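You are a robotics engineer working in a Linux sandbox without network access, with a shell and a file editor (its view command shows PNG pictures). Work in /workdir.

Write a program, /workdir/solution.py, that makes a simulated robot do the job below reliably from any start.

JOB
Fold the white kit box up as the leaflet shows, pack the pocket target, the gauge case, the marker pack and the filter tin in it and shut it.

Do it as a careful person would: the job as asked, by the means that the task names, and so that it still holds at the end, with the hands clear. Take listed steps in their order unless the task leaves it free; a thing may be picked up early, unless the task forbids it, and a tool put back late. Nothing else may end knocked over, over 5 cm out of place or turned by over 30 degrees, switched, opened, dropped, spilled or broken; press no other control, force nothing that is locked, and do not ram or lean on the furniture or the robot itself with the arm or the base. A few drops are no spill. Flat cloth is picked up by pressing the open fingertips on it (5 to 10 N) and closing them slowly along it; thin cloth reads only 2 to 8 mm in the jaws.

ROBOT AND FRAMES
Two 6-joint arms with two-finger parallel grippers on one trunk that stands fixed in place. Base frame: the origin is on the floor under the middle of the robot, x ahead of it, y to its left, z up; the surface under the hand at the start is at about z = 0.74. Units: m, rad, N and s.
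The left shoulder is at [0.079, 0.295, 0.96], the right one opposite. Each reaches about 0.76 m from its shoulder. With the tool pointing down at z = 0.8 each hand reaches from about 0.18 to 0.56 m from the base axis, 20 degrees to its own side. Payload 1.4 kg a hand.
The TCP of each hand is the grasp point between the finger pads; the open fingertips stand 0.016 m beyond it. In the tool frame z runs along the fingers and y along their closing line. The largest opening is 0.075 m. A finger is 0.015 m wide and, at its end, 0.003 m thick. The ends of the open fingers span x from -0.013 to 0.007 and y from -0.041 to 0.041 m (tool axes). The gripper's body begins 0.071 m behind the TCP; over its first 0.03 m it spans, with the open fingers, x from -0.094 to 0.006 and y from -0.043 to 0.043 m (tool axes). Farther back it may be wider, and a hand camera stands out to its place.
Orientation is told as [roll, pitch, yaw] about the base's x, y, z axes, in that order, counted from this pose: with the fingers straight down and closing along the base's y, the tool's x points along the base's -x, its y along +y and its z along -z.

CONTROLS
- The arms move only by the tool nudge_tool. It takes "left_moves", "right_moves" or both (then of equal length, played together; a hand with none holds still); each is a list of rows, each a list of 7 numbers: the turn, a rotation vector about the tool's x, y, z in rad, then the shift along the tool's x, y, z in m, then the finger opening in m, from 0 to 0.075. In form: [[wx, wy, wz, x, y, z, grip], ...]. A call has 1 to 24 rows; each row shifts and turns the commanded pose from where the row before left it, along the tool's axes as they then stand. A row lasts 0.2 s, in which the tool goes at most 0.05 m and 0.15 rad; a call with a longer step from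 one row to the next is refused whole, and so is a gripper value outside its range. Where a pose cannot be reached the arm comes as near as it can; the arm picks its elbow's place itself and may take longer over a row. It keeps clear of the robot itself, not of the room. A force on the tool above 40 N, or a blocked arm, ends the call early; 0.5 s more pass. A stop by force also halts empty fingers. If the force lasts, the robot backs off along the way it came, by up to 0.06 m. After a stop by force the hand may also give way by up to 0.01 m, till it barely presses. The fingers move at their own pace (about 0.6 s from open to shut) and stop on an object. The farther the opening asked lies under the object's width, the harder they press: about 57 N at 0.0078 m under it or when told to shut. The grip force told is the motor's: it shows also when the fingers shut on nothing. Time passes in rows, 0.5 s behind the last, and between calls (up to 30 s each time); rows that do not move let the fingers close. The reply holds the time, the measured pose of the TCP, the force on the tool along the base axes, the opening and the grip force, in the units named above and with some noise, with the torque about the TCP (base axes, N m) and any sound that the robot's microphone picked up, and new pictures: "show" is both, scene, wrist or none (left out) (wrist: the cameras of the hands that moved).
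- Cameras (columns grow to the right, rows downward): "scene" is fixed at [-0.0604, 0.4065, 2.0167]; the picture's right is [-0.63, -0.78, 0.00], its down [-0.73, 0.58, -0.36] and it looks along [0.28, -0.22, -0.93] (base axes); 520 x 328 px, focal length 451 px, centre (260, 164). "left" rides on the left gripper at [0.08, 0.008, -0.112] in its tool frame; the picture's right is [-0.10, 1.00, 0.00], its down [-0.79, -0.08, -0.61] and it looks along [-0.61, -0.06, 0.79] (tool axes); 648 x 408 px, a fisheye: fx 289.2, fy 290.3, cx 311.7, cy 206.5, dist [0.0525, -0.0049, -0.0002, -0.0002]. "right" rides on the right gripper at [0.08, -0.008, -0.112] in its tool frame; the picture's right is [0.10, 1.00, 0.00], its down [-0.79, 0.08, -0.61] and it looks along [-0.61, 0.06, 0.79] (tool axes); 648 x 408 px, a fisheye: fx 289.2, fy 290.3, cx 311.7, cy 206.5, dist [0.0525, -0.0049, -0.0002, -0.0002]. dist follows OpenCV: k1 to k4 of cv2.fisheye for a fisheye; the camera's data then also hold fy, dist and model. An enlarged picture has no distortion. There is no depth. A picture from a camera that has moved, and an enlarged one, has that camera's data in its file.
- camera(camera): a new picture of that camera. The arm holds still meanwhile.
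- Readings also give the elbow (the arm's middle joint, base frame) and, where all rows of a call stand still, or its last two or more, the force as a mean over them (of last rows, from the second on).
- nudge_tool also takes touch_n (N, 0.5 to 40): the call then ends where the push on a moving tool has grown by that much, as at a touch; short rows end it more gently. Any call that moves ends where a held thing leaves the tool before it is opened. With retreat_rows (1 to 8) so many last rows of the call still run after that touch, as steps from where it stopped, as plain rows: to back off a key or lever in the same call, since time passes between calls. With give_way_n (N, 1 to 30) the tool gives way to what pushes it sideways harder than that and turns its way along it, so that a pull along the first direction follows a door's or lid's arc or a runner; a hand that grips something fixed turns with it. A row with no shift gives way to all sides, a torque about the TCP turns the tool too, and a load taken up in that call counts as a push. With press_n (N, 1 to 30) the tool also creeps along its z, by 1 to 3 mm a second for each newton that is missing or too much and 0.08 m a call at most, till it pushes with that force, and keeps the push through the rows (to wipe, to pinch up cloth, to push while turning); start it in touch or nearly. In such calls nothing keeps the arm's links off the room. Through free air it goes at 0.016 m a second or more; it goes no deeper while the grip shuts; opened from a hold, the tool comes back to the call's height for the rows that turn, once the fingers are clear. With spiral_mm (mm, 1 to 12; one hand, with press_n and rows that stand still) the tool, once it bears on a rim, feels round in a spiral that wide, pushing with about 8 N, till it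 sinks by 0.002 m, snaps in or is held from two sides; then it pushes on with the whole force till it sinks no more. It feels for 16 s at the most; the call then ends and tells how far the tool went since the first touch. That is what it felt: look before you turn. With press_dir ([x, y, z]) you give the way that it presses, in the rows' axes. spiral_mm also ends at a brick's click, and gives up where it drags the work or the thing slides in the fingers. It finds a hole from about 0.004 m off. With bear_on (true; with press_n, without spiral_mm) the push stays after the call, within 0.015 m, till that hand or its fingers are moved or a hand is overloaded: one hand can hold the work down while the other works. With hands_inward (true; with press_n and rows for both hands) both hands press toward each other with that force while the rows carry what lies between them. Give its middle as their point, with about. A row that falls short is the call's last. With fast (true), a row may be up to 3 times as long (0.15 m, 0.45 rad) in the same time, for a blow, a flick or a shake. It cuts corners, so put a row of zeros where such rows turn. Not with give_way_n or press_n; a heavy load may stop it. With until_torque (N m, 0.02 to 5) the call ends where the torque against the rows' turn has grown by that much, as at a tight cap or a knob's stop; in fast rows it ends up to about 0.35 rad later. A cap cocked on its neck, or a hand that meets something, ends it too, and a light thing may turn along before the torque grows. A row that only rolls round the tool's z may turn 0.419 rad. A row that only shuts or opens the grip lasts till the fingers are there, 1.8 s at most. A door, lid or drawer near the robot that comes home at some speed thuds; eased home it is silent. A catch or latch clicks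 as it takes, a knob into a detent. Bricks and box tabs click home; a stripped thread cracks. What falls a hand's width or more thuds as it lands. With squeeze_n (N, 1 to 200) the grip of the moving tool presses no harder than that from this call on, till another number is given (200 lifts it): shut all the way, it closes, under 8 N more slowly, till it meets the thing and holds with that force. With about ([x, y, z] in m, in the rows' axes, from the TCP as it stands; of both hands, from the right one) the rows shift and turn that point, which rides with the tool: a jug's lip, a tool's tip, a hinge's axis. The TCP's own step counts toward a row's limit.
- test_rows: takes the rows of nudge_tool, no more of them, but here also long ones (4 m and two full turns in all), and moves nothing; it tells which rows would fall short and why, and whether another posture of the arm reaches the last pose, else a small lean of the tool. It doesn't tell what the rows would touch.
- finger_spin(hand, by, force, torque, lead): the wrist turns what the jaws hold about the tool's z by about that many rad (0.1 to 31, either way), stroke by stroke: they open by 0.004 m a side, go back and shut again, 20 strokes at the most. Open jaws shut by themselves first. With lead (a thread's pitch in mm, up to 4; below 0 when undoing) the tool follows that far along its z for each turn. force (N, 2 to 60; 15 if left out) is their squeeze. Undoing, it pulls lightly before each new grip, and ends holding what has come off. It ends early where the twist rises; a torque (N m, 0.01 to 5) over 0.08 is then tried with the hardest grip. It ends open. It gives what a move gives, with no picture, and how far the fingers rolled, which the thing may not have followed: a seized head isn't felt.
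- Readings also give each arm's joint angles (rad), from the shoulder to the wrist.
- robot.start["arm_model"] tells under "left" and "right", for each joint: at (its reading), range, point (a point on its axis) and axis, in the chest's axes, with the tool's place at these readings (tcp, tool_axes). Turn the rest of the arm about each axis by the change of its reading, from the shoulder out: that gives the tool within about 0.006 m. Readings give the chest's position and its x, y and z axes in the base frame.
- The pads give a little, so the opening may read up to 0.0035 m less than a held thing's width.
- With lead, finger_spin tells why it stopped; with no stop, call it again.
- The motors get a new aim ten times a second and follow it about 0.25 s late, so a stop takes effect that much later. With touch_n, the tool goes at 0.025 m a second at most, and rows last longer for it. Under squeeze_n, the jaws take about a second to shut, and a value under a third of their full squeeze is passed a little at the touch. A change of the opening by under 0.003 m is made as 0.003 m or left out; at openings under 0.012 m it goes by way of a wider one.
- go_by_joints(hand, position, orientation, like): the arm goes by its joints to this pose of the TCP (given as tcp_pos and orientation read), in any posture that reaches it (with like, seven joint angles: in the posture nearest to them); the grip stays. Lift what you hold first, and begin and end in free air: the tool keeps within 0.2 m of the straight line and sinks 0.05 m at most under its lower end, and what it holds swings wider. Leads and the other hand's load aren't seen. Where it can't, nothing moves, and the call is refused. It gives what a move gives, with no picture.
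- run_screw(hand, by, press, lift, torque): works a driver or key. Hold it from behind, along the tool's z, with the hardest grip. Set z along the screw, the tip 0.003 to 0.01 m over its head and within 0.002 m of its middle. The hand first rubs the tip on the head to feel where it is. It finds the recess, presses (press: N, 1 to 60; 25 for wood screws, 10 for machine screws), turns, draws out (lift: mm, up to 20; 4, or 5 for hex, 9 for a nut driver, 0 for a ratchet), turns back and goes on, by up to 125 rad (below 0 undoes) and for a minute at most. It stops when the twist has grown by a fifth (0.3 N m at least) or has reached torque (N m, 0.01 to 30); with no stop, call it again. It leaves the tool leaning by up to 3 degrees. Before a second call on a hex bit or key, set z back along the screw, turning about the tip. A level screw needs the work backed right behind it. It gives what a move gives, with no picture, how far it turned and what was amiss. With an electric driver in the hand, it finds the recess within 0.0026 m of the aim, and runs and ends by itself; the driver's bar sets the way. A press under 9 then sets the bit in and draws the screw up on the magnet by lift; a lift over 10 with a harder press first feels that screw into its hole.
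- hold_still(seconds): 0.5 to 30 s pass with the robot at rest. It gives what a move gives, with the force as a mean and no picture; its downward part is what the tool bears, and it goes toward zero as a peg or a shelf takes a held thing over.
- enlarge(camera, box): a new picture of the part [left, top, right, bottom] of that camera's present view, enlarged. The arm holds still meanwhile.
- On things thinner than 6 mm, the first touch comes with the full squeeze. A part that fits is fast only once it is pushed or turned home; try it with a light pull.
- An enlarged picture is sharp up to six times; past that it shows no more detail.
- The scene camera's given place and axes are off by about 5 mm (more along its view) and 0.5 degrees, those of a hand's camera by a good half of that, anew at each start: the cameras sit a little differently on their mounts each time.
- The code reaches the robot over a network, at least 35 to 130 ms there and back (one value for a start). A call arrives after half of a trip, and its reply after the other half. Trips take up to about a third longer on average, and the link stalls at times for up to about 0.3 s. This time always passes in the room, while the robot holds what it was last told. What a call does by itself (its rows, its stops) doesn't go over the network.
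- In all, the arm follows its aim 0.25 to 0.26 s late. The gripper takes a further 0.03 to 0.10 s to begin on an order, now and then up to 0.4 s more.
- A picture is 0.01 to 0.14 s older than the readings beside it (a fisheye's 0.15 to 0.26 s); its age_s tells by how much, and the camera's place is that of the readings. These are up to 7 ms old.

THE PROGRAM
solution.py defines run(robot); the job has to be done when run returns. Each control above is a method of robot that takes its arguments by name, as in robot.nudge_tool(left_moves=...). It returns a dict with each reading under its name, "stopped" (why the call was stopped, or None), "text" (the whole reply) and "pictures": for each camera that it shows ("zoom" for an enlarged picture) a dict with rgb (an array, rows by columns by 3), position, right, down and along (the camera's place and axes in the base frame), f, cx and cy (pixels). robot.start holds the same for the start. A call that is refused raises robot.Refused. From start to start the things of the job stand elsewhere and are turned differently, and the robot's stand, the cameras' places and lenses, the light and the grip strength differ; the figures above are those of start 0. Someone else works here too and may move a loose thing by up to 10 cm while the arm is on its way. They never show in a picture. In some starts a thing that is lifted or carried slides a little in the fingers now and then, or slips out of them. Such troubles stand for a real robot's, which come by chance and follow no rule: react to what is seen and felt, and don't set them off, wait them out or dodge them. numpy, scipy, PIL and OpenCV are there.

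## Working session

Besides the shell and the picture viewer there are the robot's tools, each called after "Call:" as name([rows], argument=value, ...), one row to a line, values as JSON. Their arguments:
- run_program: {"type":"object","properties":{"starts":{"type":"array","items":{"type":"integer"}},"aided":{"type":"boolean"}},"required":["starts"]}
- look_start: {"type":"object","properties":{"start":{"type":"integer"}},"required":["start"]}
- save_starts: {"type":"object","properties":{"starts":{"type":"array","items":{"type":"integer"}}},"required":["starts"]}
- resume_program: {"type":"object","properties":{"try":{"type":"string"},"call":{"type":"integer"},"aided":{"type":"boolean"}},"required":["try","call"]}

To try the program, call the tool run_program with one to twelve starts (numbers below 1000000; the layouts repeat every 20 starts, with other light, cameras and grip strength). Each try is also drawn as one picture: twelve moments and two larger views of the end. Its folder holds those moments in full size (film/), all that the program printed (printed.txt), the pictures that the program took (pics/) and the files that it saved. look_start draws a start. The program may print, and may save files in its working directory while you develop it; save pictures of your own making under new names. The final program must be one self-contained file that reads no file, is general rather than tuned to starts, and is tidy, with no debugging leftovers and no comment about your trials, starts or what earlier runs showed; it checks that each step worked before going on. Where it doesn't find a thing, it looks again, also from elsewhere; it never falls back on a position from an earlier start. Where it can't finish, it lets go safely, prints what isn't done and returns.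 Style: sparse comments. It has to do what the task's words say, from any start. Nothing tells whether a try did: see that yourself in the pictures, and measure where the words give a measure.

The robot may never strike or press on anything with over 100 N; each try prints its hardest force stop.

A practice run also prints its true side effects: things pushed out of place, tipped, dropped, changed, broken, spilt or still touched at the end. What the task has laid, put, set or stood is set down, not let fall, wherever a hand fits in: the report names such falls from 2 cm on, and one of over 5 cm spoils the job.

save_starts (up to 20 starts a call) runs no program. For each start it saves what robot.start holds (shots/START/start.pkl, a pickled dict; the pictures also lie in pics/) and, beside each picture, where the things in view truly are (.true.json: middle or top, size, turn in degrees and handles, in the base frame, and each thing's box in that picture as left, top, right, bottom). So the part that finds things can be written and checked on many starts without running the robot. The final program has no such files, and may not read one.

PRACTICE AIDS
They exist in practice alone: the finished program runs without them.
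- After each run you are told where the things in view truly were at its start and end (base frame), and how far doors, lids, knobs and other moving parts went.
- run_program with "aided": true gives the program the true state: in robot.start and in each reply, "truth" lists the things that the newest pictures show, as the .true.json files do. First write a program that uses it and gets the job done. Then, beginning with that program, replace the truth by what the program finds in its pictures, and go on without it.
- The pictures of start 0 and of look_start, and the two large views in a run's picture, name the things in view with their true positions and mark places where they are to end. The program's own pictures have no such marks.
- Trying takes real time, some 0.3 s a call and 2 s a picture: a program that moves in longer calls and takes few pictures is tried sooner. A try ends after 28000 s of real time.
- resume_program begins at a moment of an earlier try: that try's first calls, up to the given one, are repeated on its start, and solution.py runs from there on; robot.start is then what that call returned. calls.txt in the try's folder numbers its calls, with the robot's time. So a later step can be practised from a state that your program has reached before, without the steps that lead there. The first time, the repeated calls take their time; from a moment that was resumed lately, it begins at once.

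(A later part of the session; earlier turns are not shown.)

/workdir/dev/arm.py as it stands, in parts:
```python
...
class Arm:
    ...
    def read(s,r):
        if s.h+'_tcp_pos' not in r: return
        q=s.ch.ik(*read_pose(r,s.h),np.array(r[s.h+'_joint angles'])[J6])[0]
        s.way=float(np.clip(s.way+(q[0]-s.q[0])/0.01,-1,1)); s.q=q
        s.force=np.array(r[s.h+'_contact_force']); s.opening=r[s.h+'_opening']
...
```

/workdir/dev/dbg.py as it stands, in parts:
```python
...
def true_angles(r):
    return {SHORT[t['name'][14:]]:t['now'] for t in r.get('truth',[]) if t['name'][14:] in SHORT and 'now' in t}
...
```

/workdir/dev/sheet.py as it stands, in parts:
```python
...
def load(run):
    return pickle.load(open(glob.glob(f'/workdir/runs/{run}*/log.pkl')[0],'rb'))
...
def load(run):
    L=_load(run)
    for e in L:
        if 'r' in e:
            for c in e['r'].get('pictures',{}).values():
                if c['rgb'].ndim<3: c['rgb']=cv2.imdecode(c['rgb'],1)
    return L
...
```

View /workdir/pics/a.png

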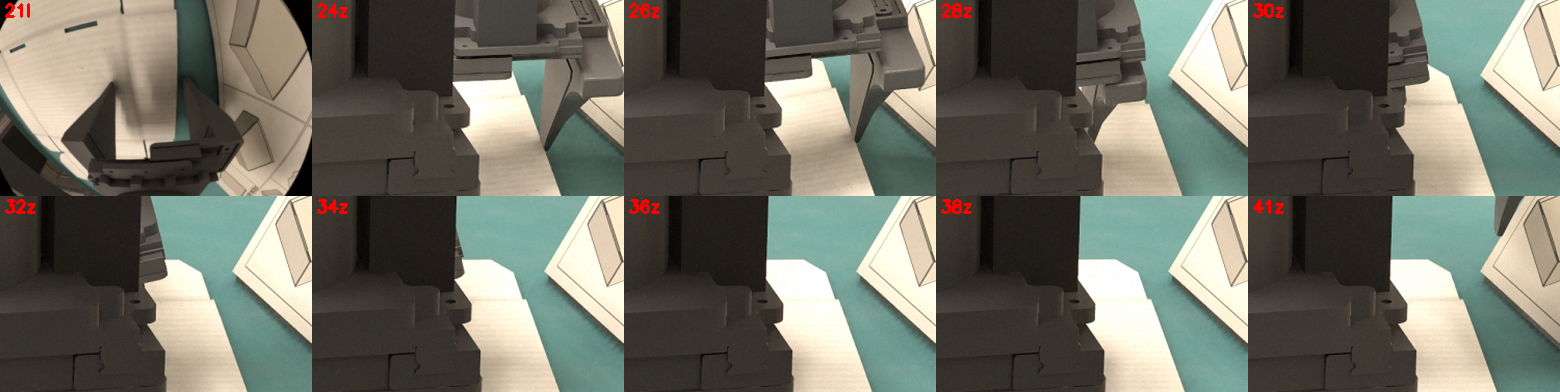

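```bash
cd /workdir; ls; ls dev; wc -l dev/*.py; cat dev/head.py dev/kin.py dev/model.py
```

```text
dev
pics
runs
shots
solution.py
start0
arm.py
base.py
dbg.py
dry.py
e1.py
e2.py
e3.py
fit006.pkl
head.py
kin.py
last.sh
lib.py
map.npy
mk.py
model.py
move.py
pin.py
sheet.py
show.py
t1.py
t2.py
t3.py
t4.py
t5.py
t6.py
track.py
x1.py
x2.py
x3.py
x4.py
   54 dev/arm.py
   18 dev/base.py
   29 dev/dbg.py
   24 dev/dry.py
   28 dev/e1.py
   39 dev/e2.py
   50 dev/e3.py
   35 dev/head.py
   31 dev/kin.py
    3 dev/lib.py
    5 dev/mk.py
   70 dev/model.py
   78 dev/move.py
    6 dev/pin.py
   22 dev/sheet.py
    8 dev/show.py
   21 dev/t1.py
   24 dev/t2.py
   46 dev/t3.py
   28 dev/t4.py
   34 dev/t5.py
   18 dev/t6.py
   75 dev/track.py
   14 dev/x1.py
   22 dev/x2.py
   18 dev/x3.py
   21 dev/x4.py
  821 total
import numpy as np
import cv2
from scipy.ndimage import map_coordinates
from scipy.optimize import least_squares
from scipy.spatial.transform import Rotation as Rot

R0 = np.diag([-1., 1, -1])
TABLE = 0.74
UP = np.array([0., 0, 1])


def rv(v):
    return Rot.from_rotvec(np.asarray(v, float)).as_matrix()


def vr(R):
    return Rot.from_matrix(R).as_rotvec()


def rx(deg):
    return rv([np.radians(deg), 0, 0])


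def ry(deg):
    return rv([0, np.radians(deg), 0])


def rz(deg):
    return rv([0, 0, np.radians(deg)])


def read_pose(r, h):
    return np.array(r[h + '_tcp_pos'], float), Rot.from_euler('xyz', r[h + '_orientation']).as_matrix() @ R0


def skew(a): return np.array([[0,-a[2],a[1]],[a[2],0,-a[0]],[-a[1],a[0],0]])
J6=[0,1,3,4,5,6]
class Chain:
    def __init__(s,start,h):
        m=start['arm_model'][h]
        C=np.array(start['chest axes'],float).T; o=np.array(start['chest position'],float)
        s.q0=np.array(m['at'])[J6]; s.lo,s.hi=np.array(m['range'])[J6].T
        s.pt=np.array(m['point'])[J6]@C.T+o
        a=np.array(m['axis'])[J6]@C.T; s.ax=a/np.linalg.norm(a,axis=1)[:,None]
        s.p=C@np.array(m['tcp'])+o
        s.R=Rot.from_matrix(C@np.array(m['tool_axes']).T).as_matrix()
        s.K=[skew(a) for a in s.ax]; s.K2=[k@k for k in s.K]
    def fk(s,q):
        R=np.eye(3);t=np.zeros(3);P=[];A=[]
        for i in range(6):
            P.append(R@s.pt[i]+t);A.append(R@s.ax[i])
            d=q[i]-s.q0[i]; Q=np.eye(3)+np.sin(d)*s.K[i]+(1-np.cos(d))*s.K2[i]
            t=t+R@(s.pt[i]-Q@s.pt[i]);R=R@Q
        return R@s.p+t,R@s.R,np.array(P),np.array(A)
    def jac(s,q):
        p,R,P,A=s.fk(q)
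        return p,R,np.vstack([np.cross(A,p-P).T,A.T])
    def ik(s,p,R,q,n=40,free=False):
        q=np.array(q,float)
        for _ in range(n):
            pc,Rc,J=s.jac(q)
            e=np.r_[p-pc,0.2*vr(R@Rc.T)]; J[3:]*=0.2
            if e@e<1e-9:break
            d=J.T@np.linalg.solve(J@J.T+1e-4*np.eye(6),e)
            q=np.clip(q+d*min(1,0.4/np.abs(d).max()),s.lo-0.3*free,s.hi+0.3*free)
        return q,float(np.linalg.norm(e))
MM=0.001
HALF=1.5*MM
def _both(pts): return list(pts)+[(-x,y) for x,y in pts[::-1]]
def _panels():
    # name: parent, point on the crease, its axis, outline of the flat panel (mm)
    P={'base':(None,None,None,_both([(91.5,-86.5),(91.5,86.5)]))}
    P['front']=('base',(0,-86.5),(-1,0),_both([(92.5,-134.7),(92.5,-94),(91.2,-86.5)]))
    P['top']=('front',(0,-134.7),(-1,0),_both([(88.7,-141.5),(88.7,-134.7)]))
    P['inner']=('top',(0,-141.5),(-1,0),_both([(32,-187.1),(34.5,-190.1),(65.5,-190.1),(68,-187.1),(85.7,-187.1),(88.7,-141.5)]))
    P['back']=('base',(0,86.5),(1,0),_both([(91.1,86.5),(91.1,134.7)]))
    P['lid']=('back',(0,134.7),(1,0),_both([(87.3,134.7),(87.3,297.5)]))
    P['flap']=('lid',(0,297.7),(1,0),_both([(81.6,297.5),(70.3,335.8)]))
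    for n,s in (('R',1),('L',-1)):
        m=lambda pts:[(s*x,y) for x,y in pts][::s]
        P['side'+n]=('base',(s*91.5,0),(0,-s),m([(91.5,-83.2),(139,-83.2),(139,83.2),(91.5,83.2)]))
        P['fear'+n]=('side'+n,(0,-83.2),(-1,0),m([(94,-142.9),(127.2,-142.9),(137.1,-122.8),(137.1,-83.2),(94,-83.2)]))
        P['bear'+n]=('side'+n,(0,83.2),(1,0),m([(93.8,83.2),(137.1,83.2),(137.1,118.3),(127,138.4),(93.8,138.4)]))
        P['wing'+n]=('lid',(s*87,0),(0,-s),m([(87.3,140),(95,141.8),(105.4,149.6),(116.7,164.8),(126.4,183.8),(126.4,274),(87.3,290)]))
    return P
PANELS=_panels()
NAMES=list(PANELS)
POLY={n:np.array(p[3])*MM for n,p in PANELS.items()}
SLOTS=[np.array([(a,-77.5),(b,-77.5),(b,-81.5),(a,-81.5)])*MM for a,b in ((32,68),(-68,-32))]
def frames(ang):
    F={}
    for n,(par,pt,ax,_) in PANELS.items():
        if par is None:
            F[n]=(np.eye(3),np.zeros(3)); continue
        K=skew([ax[0],ax[1],0]); a=np.radians(ang.get(n,0.))
        Q=np.eye(3)+np.sin(a)*K+(1-np.cos(a))*K@K
        o=np.array([pt[0],pt[1],0])*MM; R,t=F[par]
        F[n]=(R@Q,t+R@(o-Q@o))
    return F
def inside(poly,xy):
    a=poly;b=np.roll(poly,-1,0);x=xy[:,:1];y=xy[:,1:2]
    dy=b[:,1]-a[:,1]
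    hit=((a[:,1]>y)!=(b[:,1]>y))&(x<a[:,0]+(y-a[:,1])*(b[:,0]-a[:,0])/np.where(dy==0,1,dy))
    return hit.sum(1)%2==1
def _edge_samples(step=4*MM):
    out=[]
    for k,n in enumerate(NAMES):
        for poly in [POLY[n]]+(SLOTS if n=='base' else []):
            for a,b in zip(poly,np.roll(poly,-1,0)):
                L=np.linalg.norm(b-a); t=(b-a)/L; m=max(1,int(L/step))
                if L<3.5*MM: continue
                for f in (np.arange(m)+.5)/m:
                    p=a+f*(b-a); o=(p+0.3*MM*np.array([t[1],-t[0]]))[None]
                    j=[i for i,q in enumerate(NAMES) if q!=n and inside(POLY[q],o)[0]]
                    out.append((k,*p,*t,j[0] if j else -1))
    return np.array(out)
EDGES=_edge_samples()
def project(c,P):
    x,y,z=P[...,0],P[...,1],P[...,2]
    if c.get('model')!='fisheye':
        z=np.maximum(z,1e-3)
        return np.stack([c['cx']-.5+c['f']*x/z,c['cy']-.5+c['f']*y/z],-1)
    r=np.hypot(x,y)+1e-12; t=np.minimum(np.arctan2(r,z),1.7); k=c['dist']; t2=t*t
    s=t*(1+t2*(k[0]+t2*(k[1]+t2*(k[2]+t2*k[3]))))/r
    return np.stack([c['cx']+c['f']*x*s,c['cy']+c['fy']*y*s],-1)
def rays(c,uv):
    uv=np.asarray(uv,float)
    if c.get('model')!='fisheye':
        d=np.stack([(uv[...,0]+.5-c['cx'])/c['f'],(uv[...,1]+.5-c['cy'])/c['f'],np.ones(uv.shape[:-1])],-1)
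        return d/np.linalg.norm(d,axis=-1,keepdims=True)
    x=(uv[...,0]-c['cx'])/c['f'];y=(uv[...,1]-c['cy'])/c['fy'];r=np.hypot(x,y)+1e-12;t=r.copy();k=c['dist']
    for _ in range(8):
        t2=t*t;t=r/(1+t2*(k[0]+t2*(k[1]+t2*(k[2]+t2*k[3]))))
    return np.stack([np.sin(t)*x/r,np.sin(t)*y/r,np.cos(t)],-1)
def cam_pose(c):
    return np.array(c['position'],float),Rot.from_matrix(np.array([c['right'],c['down'],c['along']]).T).as_matrix()
```

```bash
cd /workdir/dev; cat track.py arm.py move.py
```

```text
HINGES=NAMES[1:]
def _below(n,h):
    return n is not None and (n==h or _below(PANELS[n][0],h))
MOVES=np.array([[_below(n,h) for h in HINGES] for n in NAMES])
def hidden(F,eye,P,own,far=1.0,skip=()):
    """Whether a panel cuts the lines from the eye through the points P, before `far` times their length."""
    out=np.zeros(len(P),bool)
    for k,n in enumerate(NAMES):
        if n in skip: continue
        R,t=F[n]; e=(eye-t)@R; Q=(P-t)@R
        dz=e[2]-Q[:,2]; s=(e[2]-np.sign(e[2])*HALF)/np.where(np.abs(dz)<1e-9,1e-9,dz)
        m=(s>0)&(s<far)&(own!=k)
        if m.any(): out[m]|=inside(POLY[n],e[:2]+s[m,None]*(Q[m,:2]-e[:2]))
    return out
class View:
    def __init__(s,c):
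        s.c={k:v for k,v in c.items() if k!='rgb'}
        rgb=cv2.GaussianBlur(c['rgb'].astype('f4'),(0,0),0.8)
        s.red=rgb[...,0]; s.white=np.percentile(s.red,90)
        dark=(rgb[...,1]<0.36*s.white).astype('u1')
        s.dark=cv2.dilate(cv2.morphologyEx(dark,cv2.MORPH_OPEN,np.ones((11,11))),np.ones((5,5)))
def model_edges(ang,eye):
    F=frames(ang); k=EDGES[:,0].astype(int)
    R=np.array([F[n][0] for n in NAMES]); t=np.array([F[n][1] for n in NAMES])
    face=np.sign(((eye-t)*R[:,:,2]).sum(1))
    P=t[k]+np.einsum('nij,nj->ni',R[k],np.c_[EDGES[:,1:3],face[k]*HALF])
    T=np.einsum('nij,nj->ni',R[k][:,:,:2],EDGES[:,3:5])
    N=np.einsum('nij,nj->ni',R[k][:,:,:2],np.c_[EDGES[:,4],-EDGES[:,3]])
    V=eye-P; V/=np.linalg.norm(V,axis=1)[:,None]
    ok=(EDGES[:,5]<0)&(np.abs((V*R[k][:,:,2]).sum(1))>0.15)&~hidden(F,eye,P,k,0.995)
    on_card=hidden(F,eye,P+N*MM,k,9.)
    ok&=~on_card|((V*N).sum(1)>0.15)
    return F,P[ok],T[ok],N[ok],k[ok]
def track(view,p,R,cov,ang,sig,ranges):
    """Fit the camera's pose in the box frame, and the creases named in sig, to the card's edges."""
    c=view.c; H,W=view.red.shape; free=list(sig); ang=dict(ang); col=[HINGES.index(n) for n in free]
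    prior=np.zeros((6+len(free),)*2); prior[:6,:6]=np.linalg.inv(cov)
    prior[6:,6:]=np.diag([np.radians(sig[n])**-2 for n in free])
    x=np.zeros(len(prior)); out=None
    for rg in ranges:
        F,P,T,N,k=model_edges(ang,p)
        uv=project(c,(P-p)@R)
        ok=(uv[:,0]>3)&(uv[:,0]<W-4)&(uv[:,1]>3)&(uv[:,1]<H-4)
        P,T,N,k,uv=P[ok],T[ok],N[ok],k[ok],uv[ok]
        if len(P)<12: return None
        G=np.stack([project(c,(P+d*1e-5-p)@R)-uv for d in np.eye(3)],-1)/1e-5
        t=np.einsum('nij,nj->ni',G,T); n=np.c_[t[:,1],-t[:,0]]; n/=np.linalg.norm(n,axis=1)[:,None]+1e-12
        n*=np.sign((np.einsum('nij,nj->ni',G,N)*n).sum(1))[:,None]
        s=np.arange(-rg-2,rg+2.01,.5); Q=uv[:,None]+s[None,:,None]*n[:,None]
        I=map_coordinates(view.red,[Q[...,1],Q[...,0]],order=1,mode='nearest')
        D=map_coordinates(view.dark,[Q[...,1],Q[...,0]],order=0,mode='nearest')
        g=(I[:,:-4]-I[:,4:])*(D[:,2:-2]==0); s=s[2:-2]
        j=np.argmax(g*np.exp(-.5*(s/rg)**2),1).clip(1,len(s)-2); i=np.arange(len(j))
        a,b,d=g[i,j-1],g[i,j],g[i,j+1]
        off=s[j]+.25*np.clip((a-d)/np.minimum(a-2*b+d,-1e-6),-1,1)+.37
        seen=D[:,D.shape[1]//2]==0
        ok=(b>0.1*view.white)&(a>0)&(d>0)
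        if ok.sum()<12: return None
        g=np.einsum('ni,nij->nj',n,G)
        J=[-g,-np.cross(P-p,g)]
        for h,m in zip(free,col):
            par,pt,ax,_=PANELS[h]; Rp,tp=F[par]
            J.append(((np.cross(Rp@[ax[0],ax[1],0],P-tp-Rp@[pt[0]*MM,pt[1]*MM,0])*g).sum(1)*MOVES[k,m])[:,None])
        J=np.hstack(J); dx=np.zeros(len(x)); sg=max(rg/5,.6)
        for _ in range(5):
            r=off-J@dx; w=ok/(1+(r/sg)**2)**(1 if rg>5 else 2)/sg**2/3
            A=J.T@(J*w[:,None]); dx=np.linalg.solve(A+prior,J.T@(w*off)-prior@x)
        x+=dx; p=p+dx[:3]; R=rv(dx[3:6])@R
        for h,d in zip(free,dx[6:]): ang[h]=ang.get(h,0.)+np.degrees(d)
        good=ok&(np.abs(off-J@dx)<1.2)
        post=np.linalg.inv(A+prior)
        out=dict(p=p,R=R,ang=ang,cov=post[:6,:6],sig=dict(zip(free,np.degrees(np.sqrt(np.diag(post)[6:])))),
                 good=int(good.sum()),seen=int(seen.sum()),
                 hits={n:(int(good[k==i].sum()),int(seen[k==i].sum())) for i,n in enumerate(NAMES)})
    return out
CAL_SIG=np.r_[[.05]*6,[.004,.006,.012,.02],[.003],[.003]*3,[.006]*3,[.012]*2,[.015,.015,.008]]
LINK_MASS=np.array([1.4,1.0,.45,.4,.65])
class Arm:
    """One arm: its readings, its commanded pose, and a model of where the tool truly is."""
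    def __init__(s,start,h):
        s.h=h; s.ch=Chain(start,h); s.cal=np.zeros(len(CAL_SIG))
        s.q=np.array(start[h+'_joint angles'])[J6]; s.way=0.
        s.read(start); s.cmd=read_pose(start,h); s.grip=start[h+'_opening']
        pc,Rc=cam_pose(start['pictures'][h]); p,R=s.cmd
        s.mount=(R.T@(pc-p),R.T@Rc)
    def read(s,r):
        if s.h+'_tcp_pos' not in r: return
        q=s.ch.ik(*read_pose(r,s.h),np.array(r[s.h+'_joint angles'])[J6])[0]
        s.way=float(np.clip(s.way+(q[0]-s.q[0])/0.01,-1,1)); s.q=q
        s.force=np.array(r[s.h+'_contact_force']); s.opening=r[s.h+'_opening']
    def load(s,q):
        p,R,P,A=s.ch.fk(q)
        com=np.vstack([(P[1:5]+P[2:6])/2,p+R@[-.044,0,-.1]])
        m=np.cumsum((com*LINK_MASS[:,None])[::-1],0)[::-1]-np.cumsum(LINK_MASS[::-1])[::-1,None]*P[1:]
        return -9.81*(A[1:5,0]*m[:4,1]-A[1:5,1]*m[:4,0])-[7.5,4.5,.6,0]
    def slip(s,q,cal,way=0.,load=None):
        d=cal[:6].copy(); d[1:5]+=cal[6:10]*(s.load(q) if load is None else load); d[0]+=cal[10]*way
        return d
    def true(s,q=None,cal=None,way=None,load=None):
        q=s.q if q is None else q; cal=s.cal if cal is None else cal
        p,R,_,_=s.ch.fk(q+s.slip(q,cal,s.way if way is None else way,load))
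        K=skew([cal[17],cal[18],0]); Q=np.eye(3)+K+K@K/2
        return s.ch.pt[0]+Q@(p-s.ch.pt[0])+cal[19:22],Q@R
    def camera(s,q=None,cal=None,way=None,load=None):
        cal=s.cal if cal is None else cal
        p,R=s.true(q,cal,way,load)
        return p+R@(s.mount[0]+cal[11:14]),R@rv(cal[14:17])@s.mount[1]
    def solve(s,p,R,q=None):
        """Joint readings at which the tool truly has this pose, and how far that falls short."""
        q=s.q if q is None else q
        Q=rv([-s.cal[17],-s.cal[18],0]); p=s.ch.pt[0]+Q@(p-s.ch.pt[0]-s.cal[19:22]); R=Q@R
        d=s.slip(q,s.cal)
        qt,e=s.ch.ik(p,R,q+d,free=True)
        q=qt-s.slip(qt-d,s.cal)
        return q,e+0.2*np.maximum(0,np.maximum(s.ch.lo+.03-q,q-s.ch.hi+.03)).sum()+0.2*max(0,0.42-q[2])
def calibrate(arms,shots,box):
    """Fit both arms' errors and the blank's pose to camera poses seen on the flat blank."""
    n=len(CAL_SIG); hs=list(arms)
    def res(x):
        out=[x[:2*n]]; b=np.r_[x[-3:-1],TABLE+HALF]; Rb=rv([0,0,x[-1]])
        for h,q,way,load,p,R,W in shots:
            i=hs.index(h)*n
            pc,Rc=arms[h].camera(q,x[i:i+n]*CAL_SIG,way,load)
            out.append(W@np.r_[Rb.T@(pc-b)-p,vr(Rb.T@Rc@R.T)])
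        return np.concatenate(out)
    x=np.r_[np.concatenate([arms[h].cal/CAL_SIG for h in hs]),box]
    f=least_squares(res,x,x_scale=np.r_[np.ones(2*n),.02,.02,.05],loss='soft_l1',f_scale=2,max_nfev=12)
    for i,h in enumerate(hs): arms[h].cal=f.x[i*n:i*n+n]*CAL_SIG
    return f.x[-3:],f.fun[2*n:].reshape(-1,6)
TIP=np.array([0,0,0.0143])
class Fault(Exception):
    pass
def between(a,b,f):
    return a[0]+f*(b[0]-a[0]),rv(f*vr(b[1]@a[1].T))@a[1]
class Mover:
    def __init__(s,robot):
        s.robot=robot; s.arms={h:Arm(robot.start,h) for h in ('left','right')}
    def call(s,name,**k):
        r=getattr(s.robot,name)(**k)
        for a in s.arms.values(): a.read(r)
        s.last=r
        return r
    def aim(s,h):
        """The true tip pose that the present command stands for."""
        a=s.arms[h]; q=a.ch.ik(*a.cmd,a.q,free=True)[0]; p,R=a.true(q,way=0.)
        return p+R@TIP,R
    def tip(s,h):
        p,R=s.arms[h].true()
        return p+R@TIP,R
    def joints(s,h,poses,q=None):
        a=s.arms[h]; out=[]; q=a.q if q is None else q; worst=0
        for p,R in poses:
            q,e=a.solve(p-R@TIP,R,q); out.append(q); worst=max(worst,e)
        return out,worst
    def play(s,plans,**opt):
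        """Run joint-space rows {hand: [(q, grip)]}; False if the call ended early."""
        n=max(len(v) for v in plans.values()); rows={}; ends={}
        for h,plan in plans.items():
            a=s.arms[h]; p0,Ra=a.cmd; rows[h]=[]; ends[h]=[]
            for q,g in plan+plan[-1:]*(n-len(plan)):
                p,R=a.ch.fk(q)[:2]
                rows[h].append([float(v) for v in (*vr(Ra.T@R),*(Ra.T@(p-p0)),g)]); ends[h].append((p,R)); p0,Ra=p,R
        for i in range(0,n,24):
            r=s.call('nudge_tool',**{h+'_moves':rows[h][i:i+24] for h in rows},**opt)
            early=r['stopped'] or 'out of reach' in r['text']
            for h in rows:
                s.arms[h].cmd=read_pose(r,h) if early else ends[h][i:i+24][-1]
                s.arms[h].grip=rows[h][i:i+24][-1][6]
            if early: return False
        return True
    def plan(s,h,pts,step=0.02,turn=0.12,grip=None,rest=0):
        """Rows along straight lines of the fingertips through pts: (p, R) or (p, R, grip)."""
        cur=s.aim(h); g0=s.arms[h].grip if grip is None else grip; poses=[]; grips=[]
        for w in pts:
            g=w[2] if len(w)>2 else g0
            n=int(max(np.linalg.norm(w[0]-cur[0])/step,np.linalg.norm(vr(w[1]@cur[1].T))/turn)-1e-6)+1
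            for f in np.arange(1,n+1)/n:
                poses.append(between(cur,w,f)); grips.append(g0+f*(g-g0))
            cur=w; g0=g
        qs,e=s.joints(h,poses)
        if e>0.002: raise Fault(f'the {h} hand cannot reach {np.round(pts[-1][0],3)} ({e:.3f})')
        rows=list(zip(qs,grips))
        return rows+rows[-1:]*rest
    def line(s,h,pts,step=0.02,turn=0.12,grip=None,rest=0,**opt):
        return s.play({h:s.plan(h,pts,step,turn,grip,rest)},**opt)
    def swing(s,h,p,R,grip=None,rest=0,**opt):
        """Go by the joints through free air."""
        a=s.arms[h]; q0=a.ch.ik(*a.cmd,a.q,free=True)[0]
        q1,e=s.reach(h,p,R)
        if e>0.002: raise Fault(f'the {h} hand cannot reach {np.round(p,3)} ({e:.3f})')
        path=[a.ch.fk(q0+f*(q1-q0))[:2] for f in np.linspace(0,1,9)]
        n=int(8*max(max(np.linalg.norm(u[0]-v[0])/0.04,np.linalg.norm(vr(u[1]@v[1].T))/0.135) for u,v in zip(path,path[1:])))+1
        rows=[(q0+f*(q1-q0),a.grip if grip is None else grip) for f in np.arange(1,n+1)/n]
        return s.play({h:rows+rows[-1:]*rest},**opt)
    def reach(s,h,p,R):
        a=s.arms[h]; d=p-a.ch.pt[0]; az=np.arctan2(d[1],d[0])
        roll=np.arctan2(-R[1,0]+R[0,1]*-1,-R[0,0]+R[1,1])-az; roll=(roll+np.pi)%(2*np.pi)-np.pi
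        q=np.array([az*a.ch.ax[0,2],.6,1.7,.7,1.57,np.clip(roll*(1 if h=='left' else -1),-2,2)])
        return a.solve(p-R@TIP,R,q)
    def settle(s,h,p,R,tol=0.0008,tries=3):
        """Bring the tip to rest at p in spite of the joints' friction."""
        for _ in range(tries):
            t,Rt=s.tip(h); e=p-t
            if np.linalg.norm(e)<tol: break
            c,Rc=s.aim(h)
            s.line(h,[(c+0.9*e,rv(0.7*vr(R@Rt.T))@Rc)])
        return p-s.tip(h)[0]
```

```bash
cd /workdir/dev; cat dbg.py e3.py pin.py x2.py x4.py mk.py last.sh dry.py sheet.py lib.py
```

```text
import pickle
LOG=[]
class Spy:
    def __init__(s,robot):
        s._r=robot; s.start=robot.start; s.Refused=robot.Refused; s.n=0; s.job=None
        LOG.append(dict(tag='start',r=robot.start))
    def __getattr__(s,name):
        def f(**k):
            r=getattr(s._r,name)(**k); s.n+=1
            LOG.append(dict(tag=name,k=k,r=r,n=s.n))
            return r
        return f
def note(tag,**k):
    LOG.append(dict(tag='note',what=tag,**k))
def say(*a):
    t=' '.join(str(np.round(x,1)) if isinstance(x,(np.ndarray,float)) else str(x) for x in a)
    LOG.append(dict(tag='say',t=t))
def dump():
    for e in LOG:
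        if 'r' in e:
            e['r']=dict(e['r']); e['r']['pictures']={h:{**c,'rgb':cv2.imencode('.jpg',c['rgb'],[cv2.IMWRITE_JPEG_QUALITY,97])[1]} for h,c in e['r'].get('pictures',{}).items()}
    pickle.dump(LOG,open('log.pkl','wb'))
    open('say.txt','w').write('\n'.join(e['t'] for e in LOG if e['tag']=='say')+'\n')
SHORT={'right side':'sideR','left side':'sideL','right front ear':'fearR','left front ear':'fearL','right back ear':'bearR','left back ear':'bearL','front wall':'front','wall top':'top','inner wall':'inner','back wall':'back','lid':'lid','lid flap':'flap','right lid wing':'wingR','left lid wing':'wingL'}
def true_angles(r):
    return {SHORT[t['name'][14:]]:t['now'] for t in r.get('truth',[]) if t['name'][14:] in SHORT and 'now' in t}
def true_box(r):
    b=[t for t in r.get('truth',[]) if t['name']=='white kit box']
    return (b[0]['centre'],b[0]['yaw'],b[0]['tilt']) if b else None
class Exp(Mover):
    def W(s,X,Y,Z): return np.r_[s.box[:2],TABLE]+rv([0,0,s.box[2]])@np.array([X,Y,Z])*MM
    def B(s,p): return rv([0,0,s.box[2]]).T@(p-np.r_[s.box[:2],TABLE])/MM
    def RB(s): return rv([0,0,s.box[2]])
    def shot(s,h,wide):
        a=s.arms[h]; c=s.last['pictures'][h]; pc,Rc=a.camera(); Rb=s.RB(); b=np.r_[s.box[:2],TABLE+HALF]
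        f=track(View(c),Rb.T@(pc-b),Rb.T@Rc,np.diag([.02**2]*3+[.06**2]*3),{},{},(40,40,25,15,8,4,3) if wide else (15,8,4,3))
        if f is None or f['good']<80: say('no fit'); return
        t,Rt=a.true();dt=b+Rb@f['p']+Rb@f['R']@Rc.T@(t-pc)-t
        s.shots.append((h,a.q,a.way,a.load(a.q),f['p'],f['R'],np.linalg.inv(np.linalg.cholesky(f['cov']+np.diag([.0005**2]*3+[.0015**2]*3)))))
        s.box,_=calibrate(s.arms,s.shots,s.box)
        say(h,f['good'],f['seen'],dt/MM)
    def calib(s):
        b=true_box(s.robot.start); s.box=np.r_[b[0][:2],np.radians(b[1])]; s.shots=[]
        for h,other in (('left','right'),('right','left')):
            a=s.arms[h]; o=s.arms[other]
            s.swing(other,np.r_[.3,o.ch.pt[0,1]*1.4,.95],R0)
            for k,(X,Y,Z,pit,rol,spin) in enumerate([(0,-30,130,0,0,0),(60,-60,60,0,0,-80),(-60,-20,60,-20,0,-70),(60,-100,70,0,20,80),(-40,-110,60,-15,-20,70),(0,60,70,-30,0,0),(-40,-120,60,-10,15,0)]):
                if h=='right': Y+=170
                p=s.W(X,Y,Z); d=p-a.ch.pt[0]
                R=rz(np.degrees(np.arctan2(d[1],d[0])))@ry(pit)@rx(rol)@rz(spin)@R0
                if s.reach(h,p,R)[1]>.002: say('skip',h,k); continue
                s.swing(h,p,R,grip=.075*(k%2==0),rest=1,show='wrist'); s.shot(h,k<2)
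            p,R=s.tip(h); s.line(h,[(p+UP*.08,R)])
    def st(s,h,tag=''):
        t,R=s.tip(h); c,Rc=s.aim(h)
        say(tag,h,'tip',s.B(t),'aim',s.B(c),'F',s.RB().T@s.arms[h].force,'rot',np.degrees(s.RB().T@vr(R@Rc.T)),'open',s.arms[h].opening/MM,s.last['stopped'] or '')
    def peek(s,tag='',zoom=True,size=0.2,at=(0,0,30)):
        c=s.scene; pc,Rc=cam_pose(c); d=Rc.T@(s.W(*at)-pc); u,v=project(c,d); w=size*c['f']/d[2]
        r=s.call('enlarge',camera='scene',box=[int(max(0,u-w)),int(max(0,v-w*.63)),int(min(520,u+w)),int(min(328,v+w*.63))])
        say('peek',s.robot.n,tag,{k:v for k,v in true_angles(r).items() if abs(v)>.9},true_box(r))
    def save(s,name):
        d={k:v for k,v in s.__dict__.items() if k not in('robot','last','arms')}
        d['arms']={h:{k:v for k,v in a.__dict__.items() if k!='ch'} for h,a in s.arms.items()}
        d['chs']={h:a.ch.__dict__ for h,a in s.arms.items()}; d['n']=s.robot.n
        pickle.dump(d,open(f'state_{name}.pkl','wb')); say('saved',name,'at call',s.robot.n)
def run(robot):
    import base64,traceback
    spy=Spy(robot)
    if STATE:
        d=pickle.loads(base64.b64decode(STATE)); s=Exp.__new__(Exp); s.robot=spy; s.last=robot.start; spy.n=d.pop('n'); arms=d.pop('arms'); chs=d.pop('chs'); s.__dict__.update(d); s.arms={}
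        for h in arms:
            a=s.arms[h]=Arm.__new__(Arm); a.__dict__.update(arms[h]); a.ch=Chain.__new__(Chain); a.ch.__dict__.update(chs[h])
    else:
        s=Exp(spy); s.scene={k:v for k,v in robot.start['pictures']['scene'].items() if k!='rgb'}
    try:
        if not STATE: s.calib(); s.save('cal')
        main(s)
    except Exception: say(traceback.format_exc())
    dump()
def pin(s,u,cam,A,op,phi):
    """pose with the inner finger's tip at A (box mm), the other finger op mm along u, raised by phi"""
    u=np.array([*u,0.]); cam=np.array([*cam,0.]); f=np.radians(phi)
    w=u*np.cos(f)+UP*np.sin(f); z=u*np.sin(f)-UP*np.cos(f)
    R=s.RB()@np.array([cam,np.cross(z,cam),z]).T
    return s.W(*(np.array(A)+w*op/2)),R,op*MM
def holdR(s,h,p,tilt,spin):
    d=p-s.arms[h].ch.pt[0]
    return rz(np.degrees(np.arctan2(d[1],d[0])))@ry(-tilt)@rz(spin)@R0
def main(s):
    s.swing('left',np.r_[.42,.33,.88],R0,grip=0)
    p=s.W(10,55,3); R=holdR(s,'right',p,40,-60)
    s.swing('right',p+UP*.06,R,grip=0)
    s.line('right',[(p-UP*.022,R)],step=.01); s.st('right')
    R=s.RB()@rz(180)@R0
    # the +x edge of the fingers is 6.5 mm ahead of the tip's middle
    Y=-50
    s.swing('left',s.W(-155,Y,50),R,grip=0)
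    s.line('left',[(s.W(-155,Y,-5),R)],step=.01,rest=1); s.st('left','down')
    s.line('left',[(s.W(-134,Y,-2),R)],step=.004,rest=1,show='wrist'); s.st('left','in')
    s.peek()
    for th in (10,20,30,45,60):
        a=np.radians(th); r=47.5-12
        s.line('left',[(s.W(-91.5-6.5-r*np.cos(a),Y,min(47.5*np.sin(a)+2,30)),R)],step=.004,rest=1,show='wrist'); s.st('left',th)
        s.peek(th)
    s.line('left',[(s.W(-160,Y,25),R)],step=.01,rest=1); s.st('left'); s.peek('released')
    s.call('hold_still',seconds=10); s.peek('10 s')
    s.save('a')
def pin(s,u,cam,A,op,phi):
    """pose with the inner finger's tip at A (box mm), the other finger op mm along u, raised by phi"""
    u=np.array([*u,0.]); cam=np.array([*cam,0.]); f=np.radians(phi)
    w=u*np.cos(f)+UP*np.sin(f); z=u*np.sin(f)-UP*np.cos(f)
    R=s.RB()@np.array([cam,np.cross(z,cam),z]).T
    return s.W(*(np.array(A)+w*op/2)),R,op*MM
def main(s):
    s.swing('right',np.r_[.15,-.58,.98],R0,grip=0)
    u=(-1,0);cam=(0,-1);Y=-10
    P=lambda X,Z,op,phi,g=None:pin(s,u,cam,(X,Y,Z),op,phi)[:2]+(op*MM if g is None else g*MM,)
    for sq,dz in ((14,-48),):
        s.swing('left',*P(-70,40,74,-2)[:2],grip=.075)
        s.line('left',[P(-70,12,74,-3)],rest=1,squeeze_n=200)
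        s.line('left',[P(-70,dz,74,-3)],step=.01,rest=1,show='wrist'); s.st('left','down')
        s.line('left',[P(-70,dz,69,-3,0)],step=.01,rest=4,squeeze_n=sq,grip=0); s.st('left','in'); say(s.last['left_grasp_force'])
        for op,phi in ((69,2),(68,6),(67,10),(65,14),(63,18),(59,22),(53,26),(45,28)):
            s.line('left',[P(-70,dz,op,phi,0)],step=.003,turn=.03,rest=1); s.st('left',phi); say(s.last['left_grasp_force'])
            s.peek(phi,size=.08,at=(-110,Y,20))
        s.line('left',[P(-70,dz,45,28,74)]); s.line('left',[P(-70,70,74,0)])
        s.peek('off',size=.08,at=(-110,Y,20))
    s.save('a')
import sys,glob,base64
parts=['head','kin','model','track','arm','move','dbg','e3',sys.argv[1]]
st=''
if len(sys.argv)>2: st=base64.b64encode(open(glob.glob(f'/workdir/runs/{sys.argv[2]}*/state_{sys.argv[3]}.pkl')[0],'rb').read()).decode()
open('/workdir/solution.py','w').write('\n'.join(open(f'/workdir/dev/{p}.py').read() for p in parts)+f'\nSTATE={st!r}\n')
#!/bin/bash
date +%T; d=$(ls -d /workdir/runs/* | tail -1); cat $d/say.txt; cd /workdir/dev; python3 show.py - "${1:-n>0}" ${2:-0.6} ${3:-5} 2>&1 | tail -1
import sys,os,pickle,numpy as np,runpy
os.chdir('/tmp')
G=runpy.run_path('/workdir/solution.py')
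Chain,rv,vr,Rot,R0,J6=[G[k] for k in('Chain','rv','vr','Rot','R0','J6')]
class Mock:
    class Refused(Exception):pass
    def __init__(s,start):
        s.start=start;s.r={k:v for k,v in start.items()};s.ch={h:Chain(start,h) for h in('left','right')}
        s.cmd={h:G['read_pose'](start,h) for h in s.ch};s.q={h:np.array(start[h+'_joint angles'])[J6] for h in s.ch};s.t=0
        if G.get('STATE'):
            import base64;d=pickle.loads(base64.b64decode(G['STATE']))
            for h in s.ch:s.cmd[h]=d['arms'][h]['cmd'];s.q[h]=d['arms'][h]['q']
    def nudge_tool(s,**k):
        for h in s.ch:
            for row in k.get(h+'_moves',[]):
                p,R=s.cmd[h];w=np.array(row[:3]);d=np.array(row[3:6])
                assert np.linalg.norm(w)<=.1501 and np.linalg.norm(d)<=.0501 and 0<=row[6]<=.075,row
                s.cmd[h]=(p+R@d,R@rv(w));s.q[h],e=s.ch[h].ik(*s.cmd[h],s.q[h]);assert e<1e-3,(h,s.q[h]);s.r[h+'_opening']=row[6]
            p,R=s.cmd[h];s.r[h+'_tcp_pos']=list(p);s.r[h+'_orientation']=list(Rot.from_matrix(R@R0).as_euler('xyz'));s.r[h+'_joint angles']=list(np.insert(s.q[h],2,0))
        return dict(s.r)
    def __getattr__(s,n): return lambda **k:dict(s.r)
G['run'](Mock(pickle.load(open(f'/workdir/shots/{int(sys.argv[1])%20}/start.pkl','rb'))))
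t=open('/tmp/say.txt').read()
print(t[t.index('Traceback'):][-600:] if 'Traceback' in t else 'dry ok')
import sys,glob,pickle,numpy as np,cv2
def sheet(ims,out,cols=3,scale=1.0,labels=None):
    ims=[cv2.resize(i,None,fx=scale,fy=scale,interpolation=cv2.INTER_AREA) if scale!=1 else i.copy() for i in ims]
    H=max(i.shape[0] for i in ims);W=max(i.shape[1] for i in ims)
    S=np.zeros((H*((len(ims)+cols-1)//cols),W*cols,3),np.uint8)
    for k,i in enumerate(ims):
        i=np.ascontiguousarray(i)
        cv2.putText(i,str(labels[k] if labels else k),(4,16),0,0.55,(255,0,0),2)
        S[k//cols*H:k//cols*H+i.shape[0],k%cols*W:k%cols*W+i.shape[1]]=i
    cv2.imwrite(out,S[:,:,::-1])
def load(run):
    return pickle.load(open(glob.glob(f'/workdir/runs/{run}*/log.pkl')[0],'rb'))
_load=load
def load(run):
    L=_load(run)
    for e in L:
        if 'r' in e:
            for c in e['r'].get('pictures',{}).values():
                if c['rgb'].ndim<3: c['rgb']=cv2.imdecode(c['rgb'],1)
    return L
def pics(L):
    return [(e.get('n',0),h,c) for e in L if 'r' in e for h,c in e['r'].get('pictures',{}).items()]
from sheet import *
for f in ('head','kin','model','track','arm'): exec(open(f'/workdir/dev/{f}.py').read())
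np.set_printoptions(suppress=True,linewidth=200,precision=2)
```

View /workdir/start0/pics/000_scene.png

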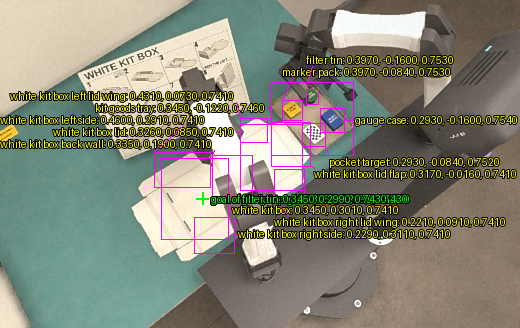

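```bash
cd /workdir; ls runs runs/012_start12 runs/012_start12/film pics; cat runs/012_start12/say.txt; cat dev/show.py
```

```text
pics:
a.png
all0.png
all1.png
leaf.png

runs:
002_start1
003_start6
004_start1
005_start1
006_start15
007_start12
008_start12
009_start12
010_start12
011_start12
012_start12

runs/012_start12:
calls.txt
film
film.png
log.pkl
pics
printed.txt
say.txt
solution.py
state_a.pkl

runs/012_start12/film:
00_51s.png
01_57s.png
02_57s.png
03_64s.png
04_69s.png
05_69s.png
06_75s.png
07_75s.png
08_82s.png
09_87s.png
10_87s.png
11_89s.png
down left tip [-110.2  -13.2   -1. ] aim [-106.9  -10.   -49.9] F [ 7.4 -0.4 19.9] rot [-1.3  0.6  0.8] open 74.7 
in left tip [-109.4  -13.2   -1. ] aim [-104.5  -10.   -49.8] F [ 4.9  0.3 20. ] rot [-1.4  0.4  0.8] open 65.3 
11.4
2 left tip [-109.2  -13.4    1.7] aim [-104.5  -10.   -46.8] F [-0.   0.9 23.2] rot [-1.3 -0.2  0.9] open 65.0 
10.2
peek 24 2 {'sideL': 6.2} ([0.352, 0.171, 0.741], 173.0, 0)
6 left tip [-108.9  -13.5    4. ] aim [-103.8  -10.   -44.4] F [ 2.7  0.3 25.8] rot [-1.7 -0.2  0.9] open 64.5 
14.0
peek 26 6 {'sideL': 11.4} ([0.352, 0.171, 0.741], 173.0, 0)
10 left tip [-88.6 -13.7   1.9] aim [-103.   -10.   -42.2] F [ 7.7  3.2 27. ] rot [-2.9 -3.4  0.4] open 22.3 
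2.7
peek 28 10 {} ([0.352, 0.171, 0.741], 173.0, 0)
14 left tip [-78.2 -14.    0.5] aim [-101.5  -10.   -40.1] F [11.2  2.6 29.9] rot [-3.4 -5.1  0.7] open 0.0 
11.7
peek 30 14 {} ([0.352, 0.171, 0.741], 173.0, 0)
18 left tip [-78.2 -13.7   0.6] aim [-99.9 -10.  -38.3] F [14.4  2.8 33.6] rot [-4.  -4.5  0.6] open 0.0 
11.7
peek 32 18 {} ([0.353, 0.171, 0.741], 173.0, 0)
22 left tip [-74.6 -16.4   5.2] aim [-74.4 -15.3   5.2] F [-0.6  1.3  0.9] rot [0.  0.  0.2] open 0.0 stopped in row 4 (left hand): the force on the tool passed its limit at 43 N (the readings are from after the stop); the commanded pose is now the measured one
0.1
peek 34 22 {} ([0.353, 0.171, 0.741], 173.0, 0)
26 left tip [-77.5 -16.1   4.1] aim [-77.2 -15.1   4. ] F [ 0.1 -0.4  0.5] rot [0.  0.  0.2] open 0.0 stopped in row 15 (left hand): the force on the tool passed its limit at 44 N (the readings are from after the stop); the commanded pose is now the measured one
0.0
peek 36 26 {} ([0.353, 0.171, 0.741], 173.0, 0)
28 left tip [-84.3 -13.9   3.9] aim [-84.1 -12.9   3.9] F [0.4 0.7 1.8] rot [0.  0.  0.2] open 0.0 stopped in row 14 (left hand): the force on the tool passed its limit at 45 N (the readings are from after the stop); the commanded pose is now the measured one
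0.0
peek 38 28 {} ([0.353, 0.171, 0.741], 173.0, 0)
peek 41 off {} ([0.353, 0.171, 0.741], 173.0, 0)
saved a at call 41
import sys,glob
from sheet import *
run=sys.argv[1] if len(sys.argv)>1 and sys.argv[1]!='-' else sorted(glob.glob('/workdir/runs/*'))[-1].split('/')[-1]
P=pics(load(run))
if len(sys.argv)>2 and sys.argv[2]!='-': P=[p for p in P if eval(sys.argv[2],dict(n=p[0],h=p[1]))]
sc=float(sys.argv[3]) if len(sys.argv)>3 else 0.75
cols=int(sys.argv[4]) if len(sys.argv)>4 else 4
sheet([cv2.resize(c['rgb'],(int(520*sc),int(328*sc)),interpolation=cv2.INTER_AREA) for n,h,c in P],'/workdir/pics/a.png',cols,1,[f'{n}{h[0]}' for n,h,c in P])
```

```bash
cd /workdir/dev; cat > /tmp/a.py <<'E'
from lib import *
exec(open('/workdir/dev/dbg.py').read())
L=load('012')
for e in L:
    if 'r' in e: print(e.get('n'),e['tag'],list(e['r'].get('pictures',{})),'truth' in e['r'],true_angles(e['r']).get('sideL'),e['r'].get('time_s'),e['r'].get('left_torque'))
r=[e for e in L if e.get('n')==26][0]['r']
for t in r['truth'][:6]: print(t)
print([e for e in L if e.get('n')==25][0]['r']['text'])
E
PYTHONPATH=. python3 /tmp/a.py; ./last.sh "n in (22,24,26,28)" 1 2 >/dev/null
```

```text
Traceback (most recent call last):
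  File "/tmp/a.py", line 1, in <module>
    from lib import *
  File "/workdir/dev/lib.py", line 1, in <module>
    from sheet import *
  File "/workdir/dev/sheet.py", line 1, in <module>
    import sys,glob,pickle,numpy as np,cv2
ModuleNotFoundError: No module named 'cv2'
```

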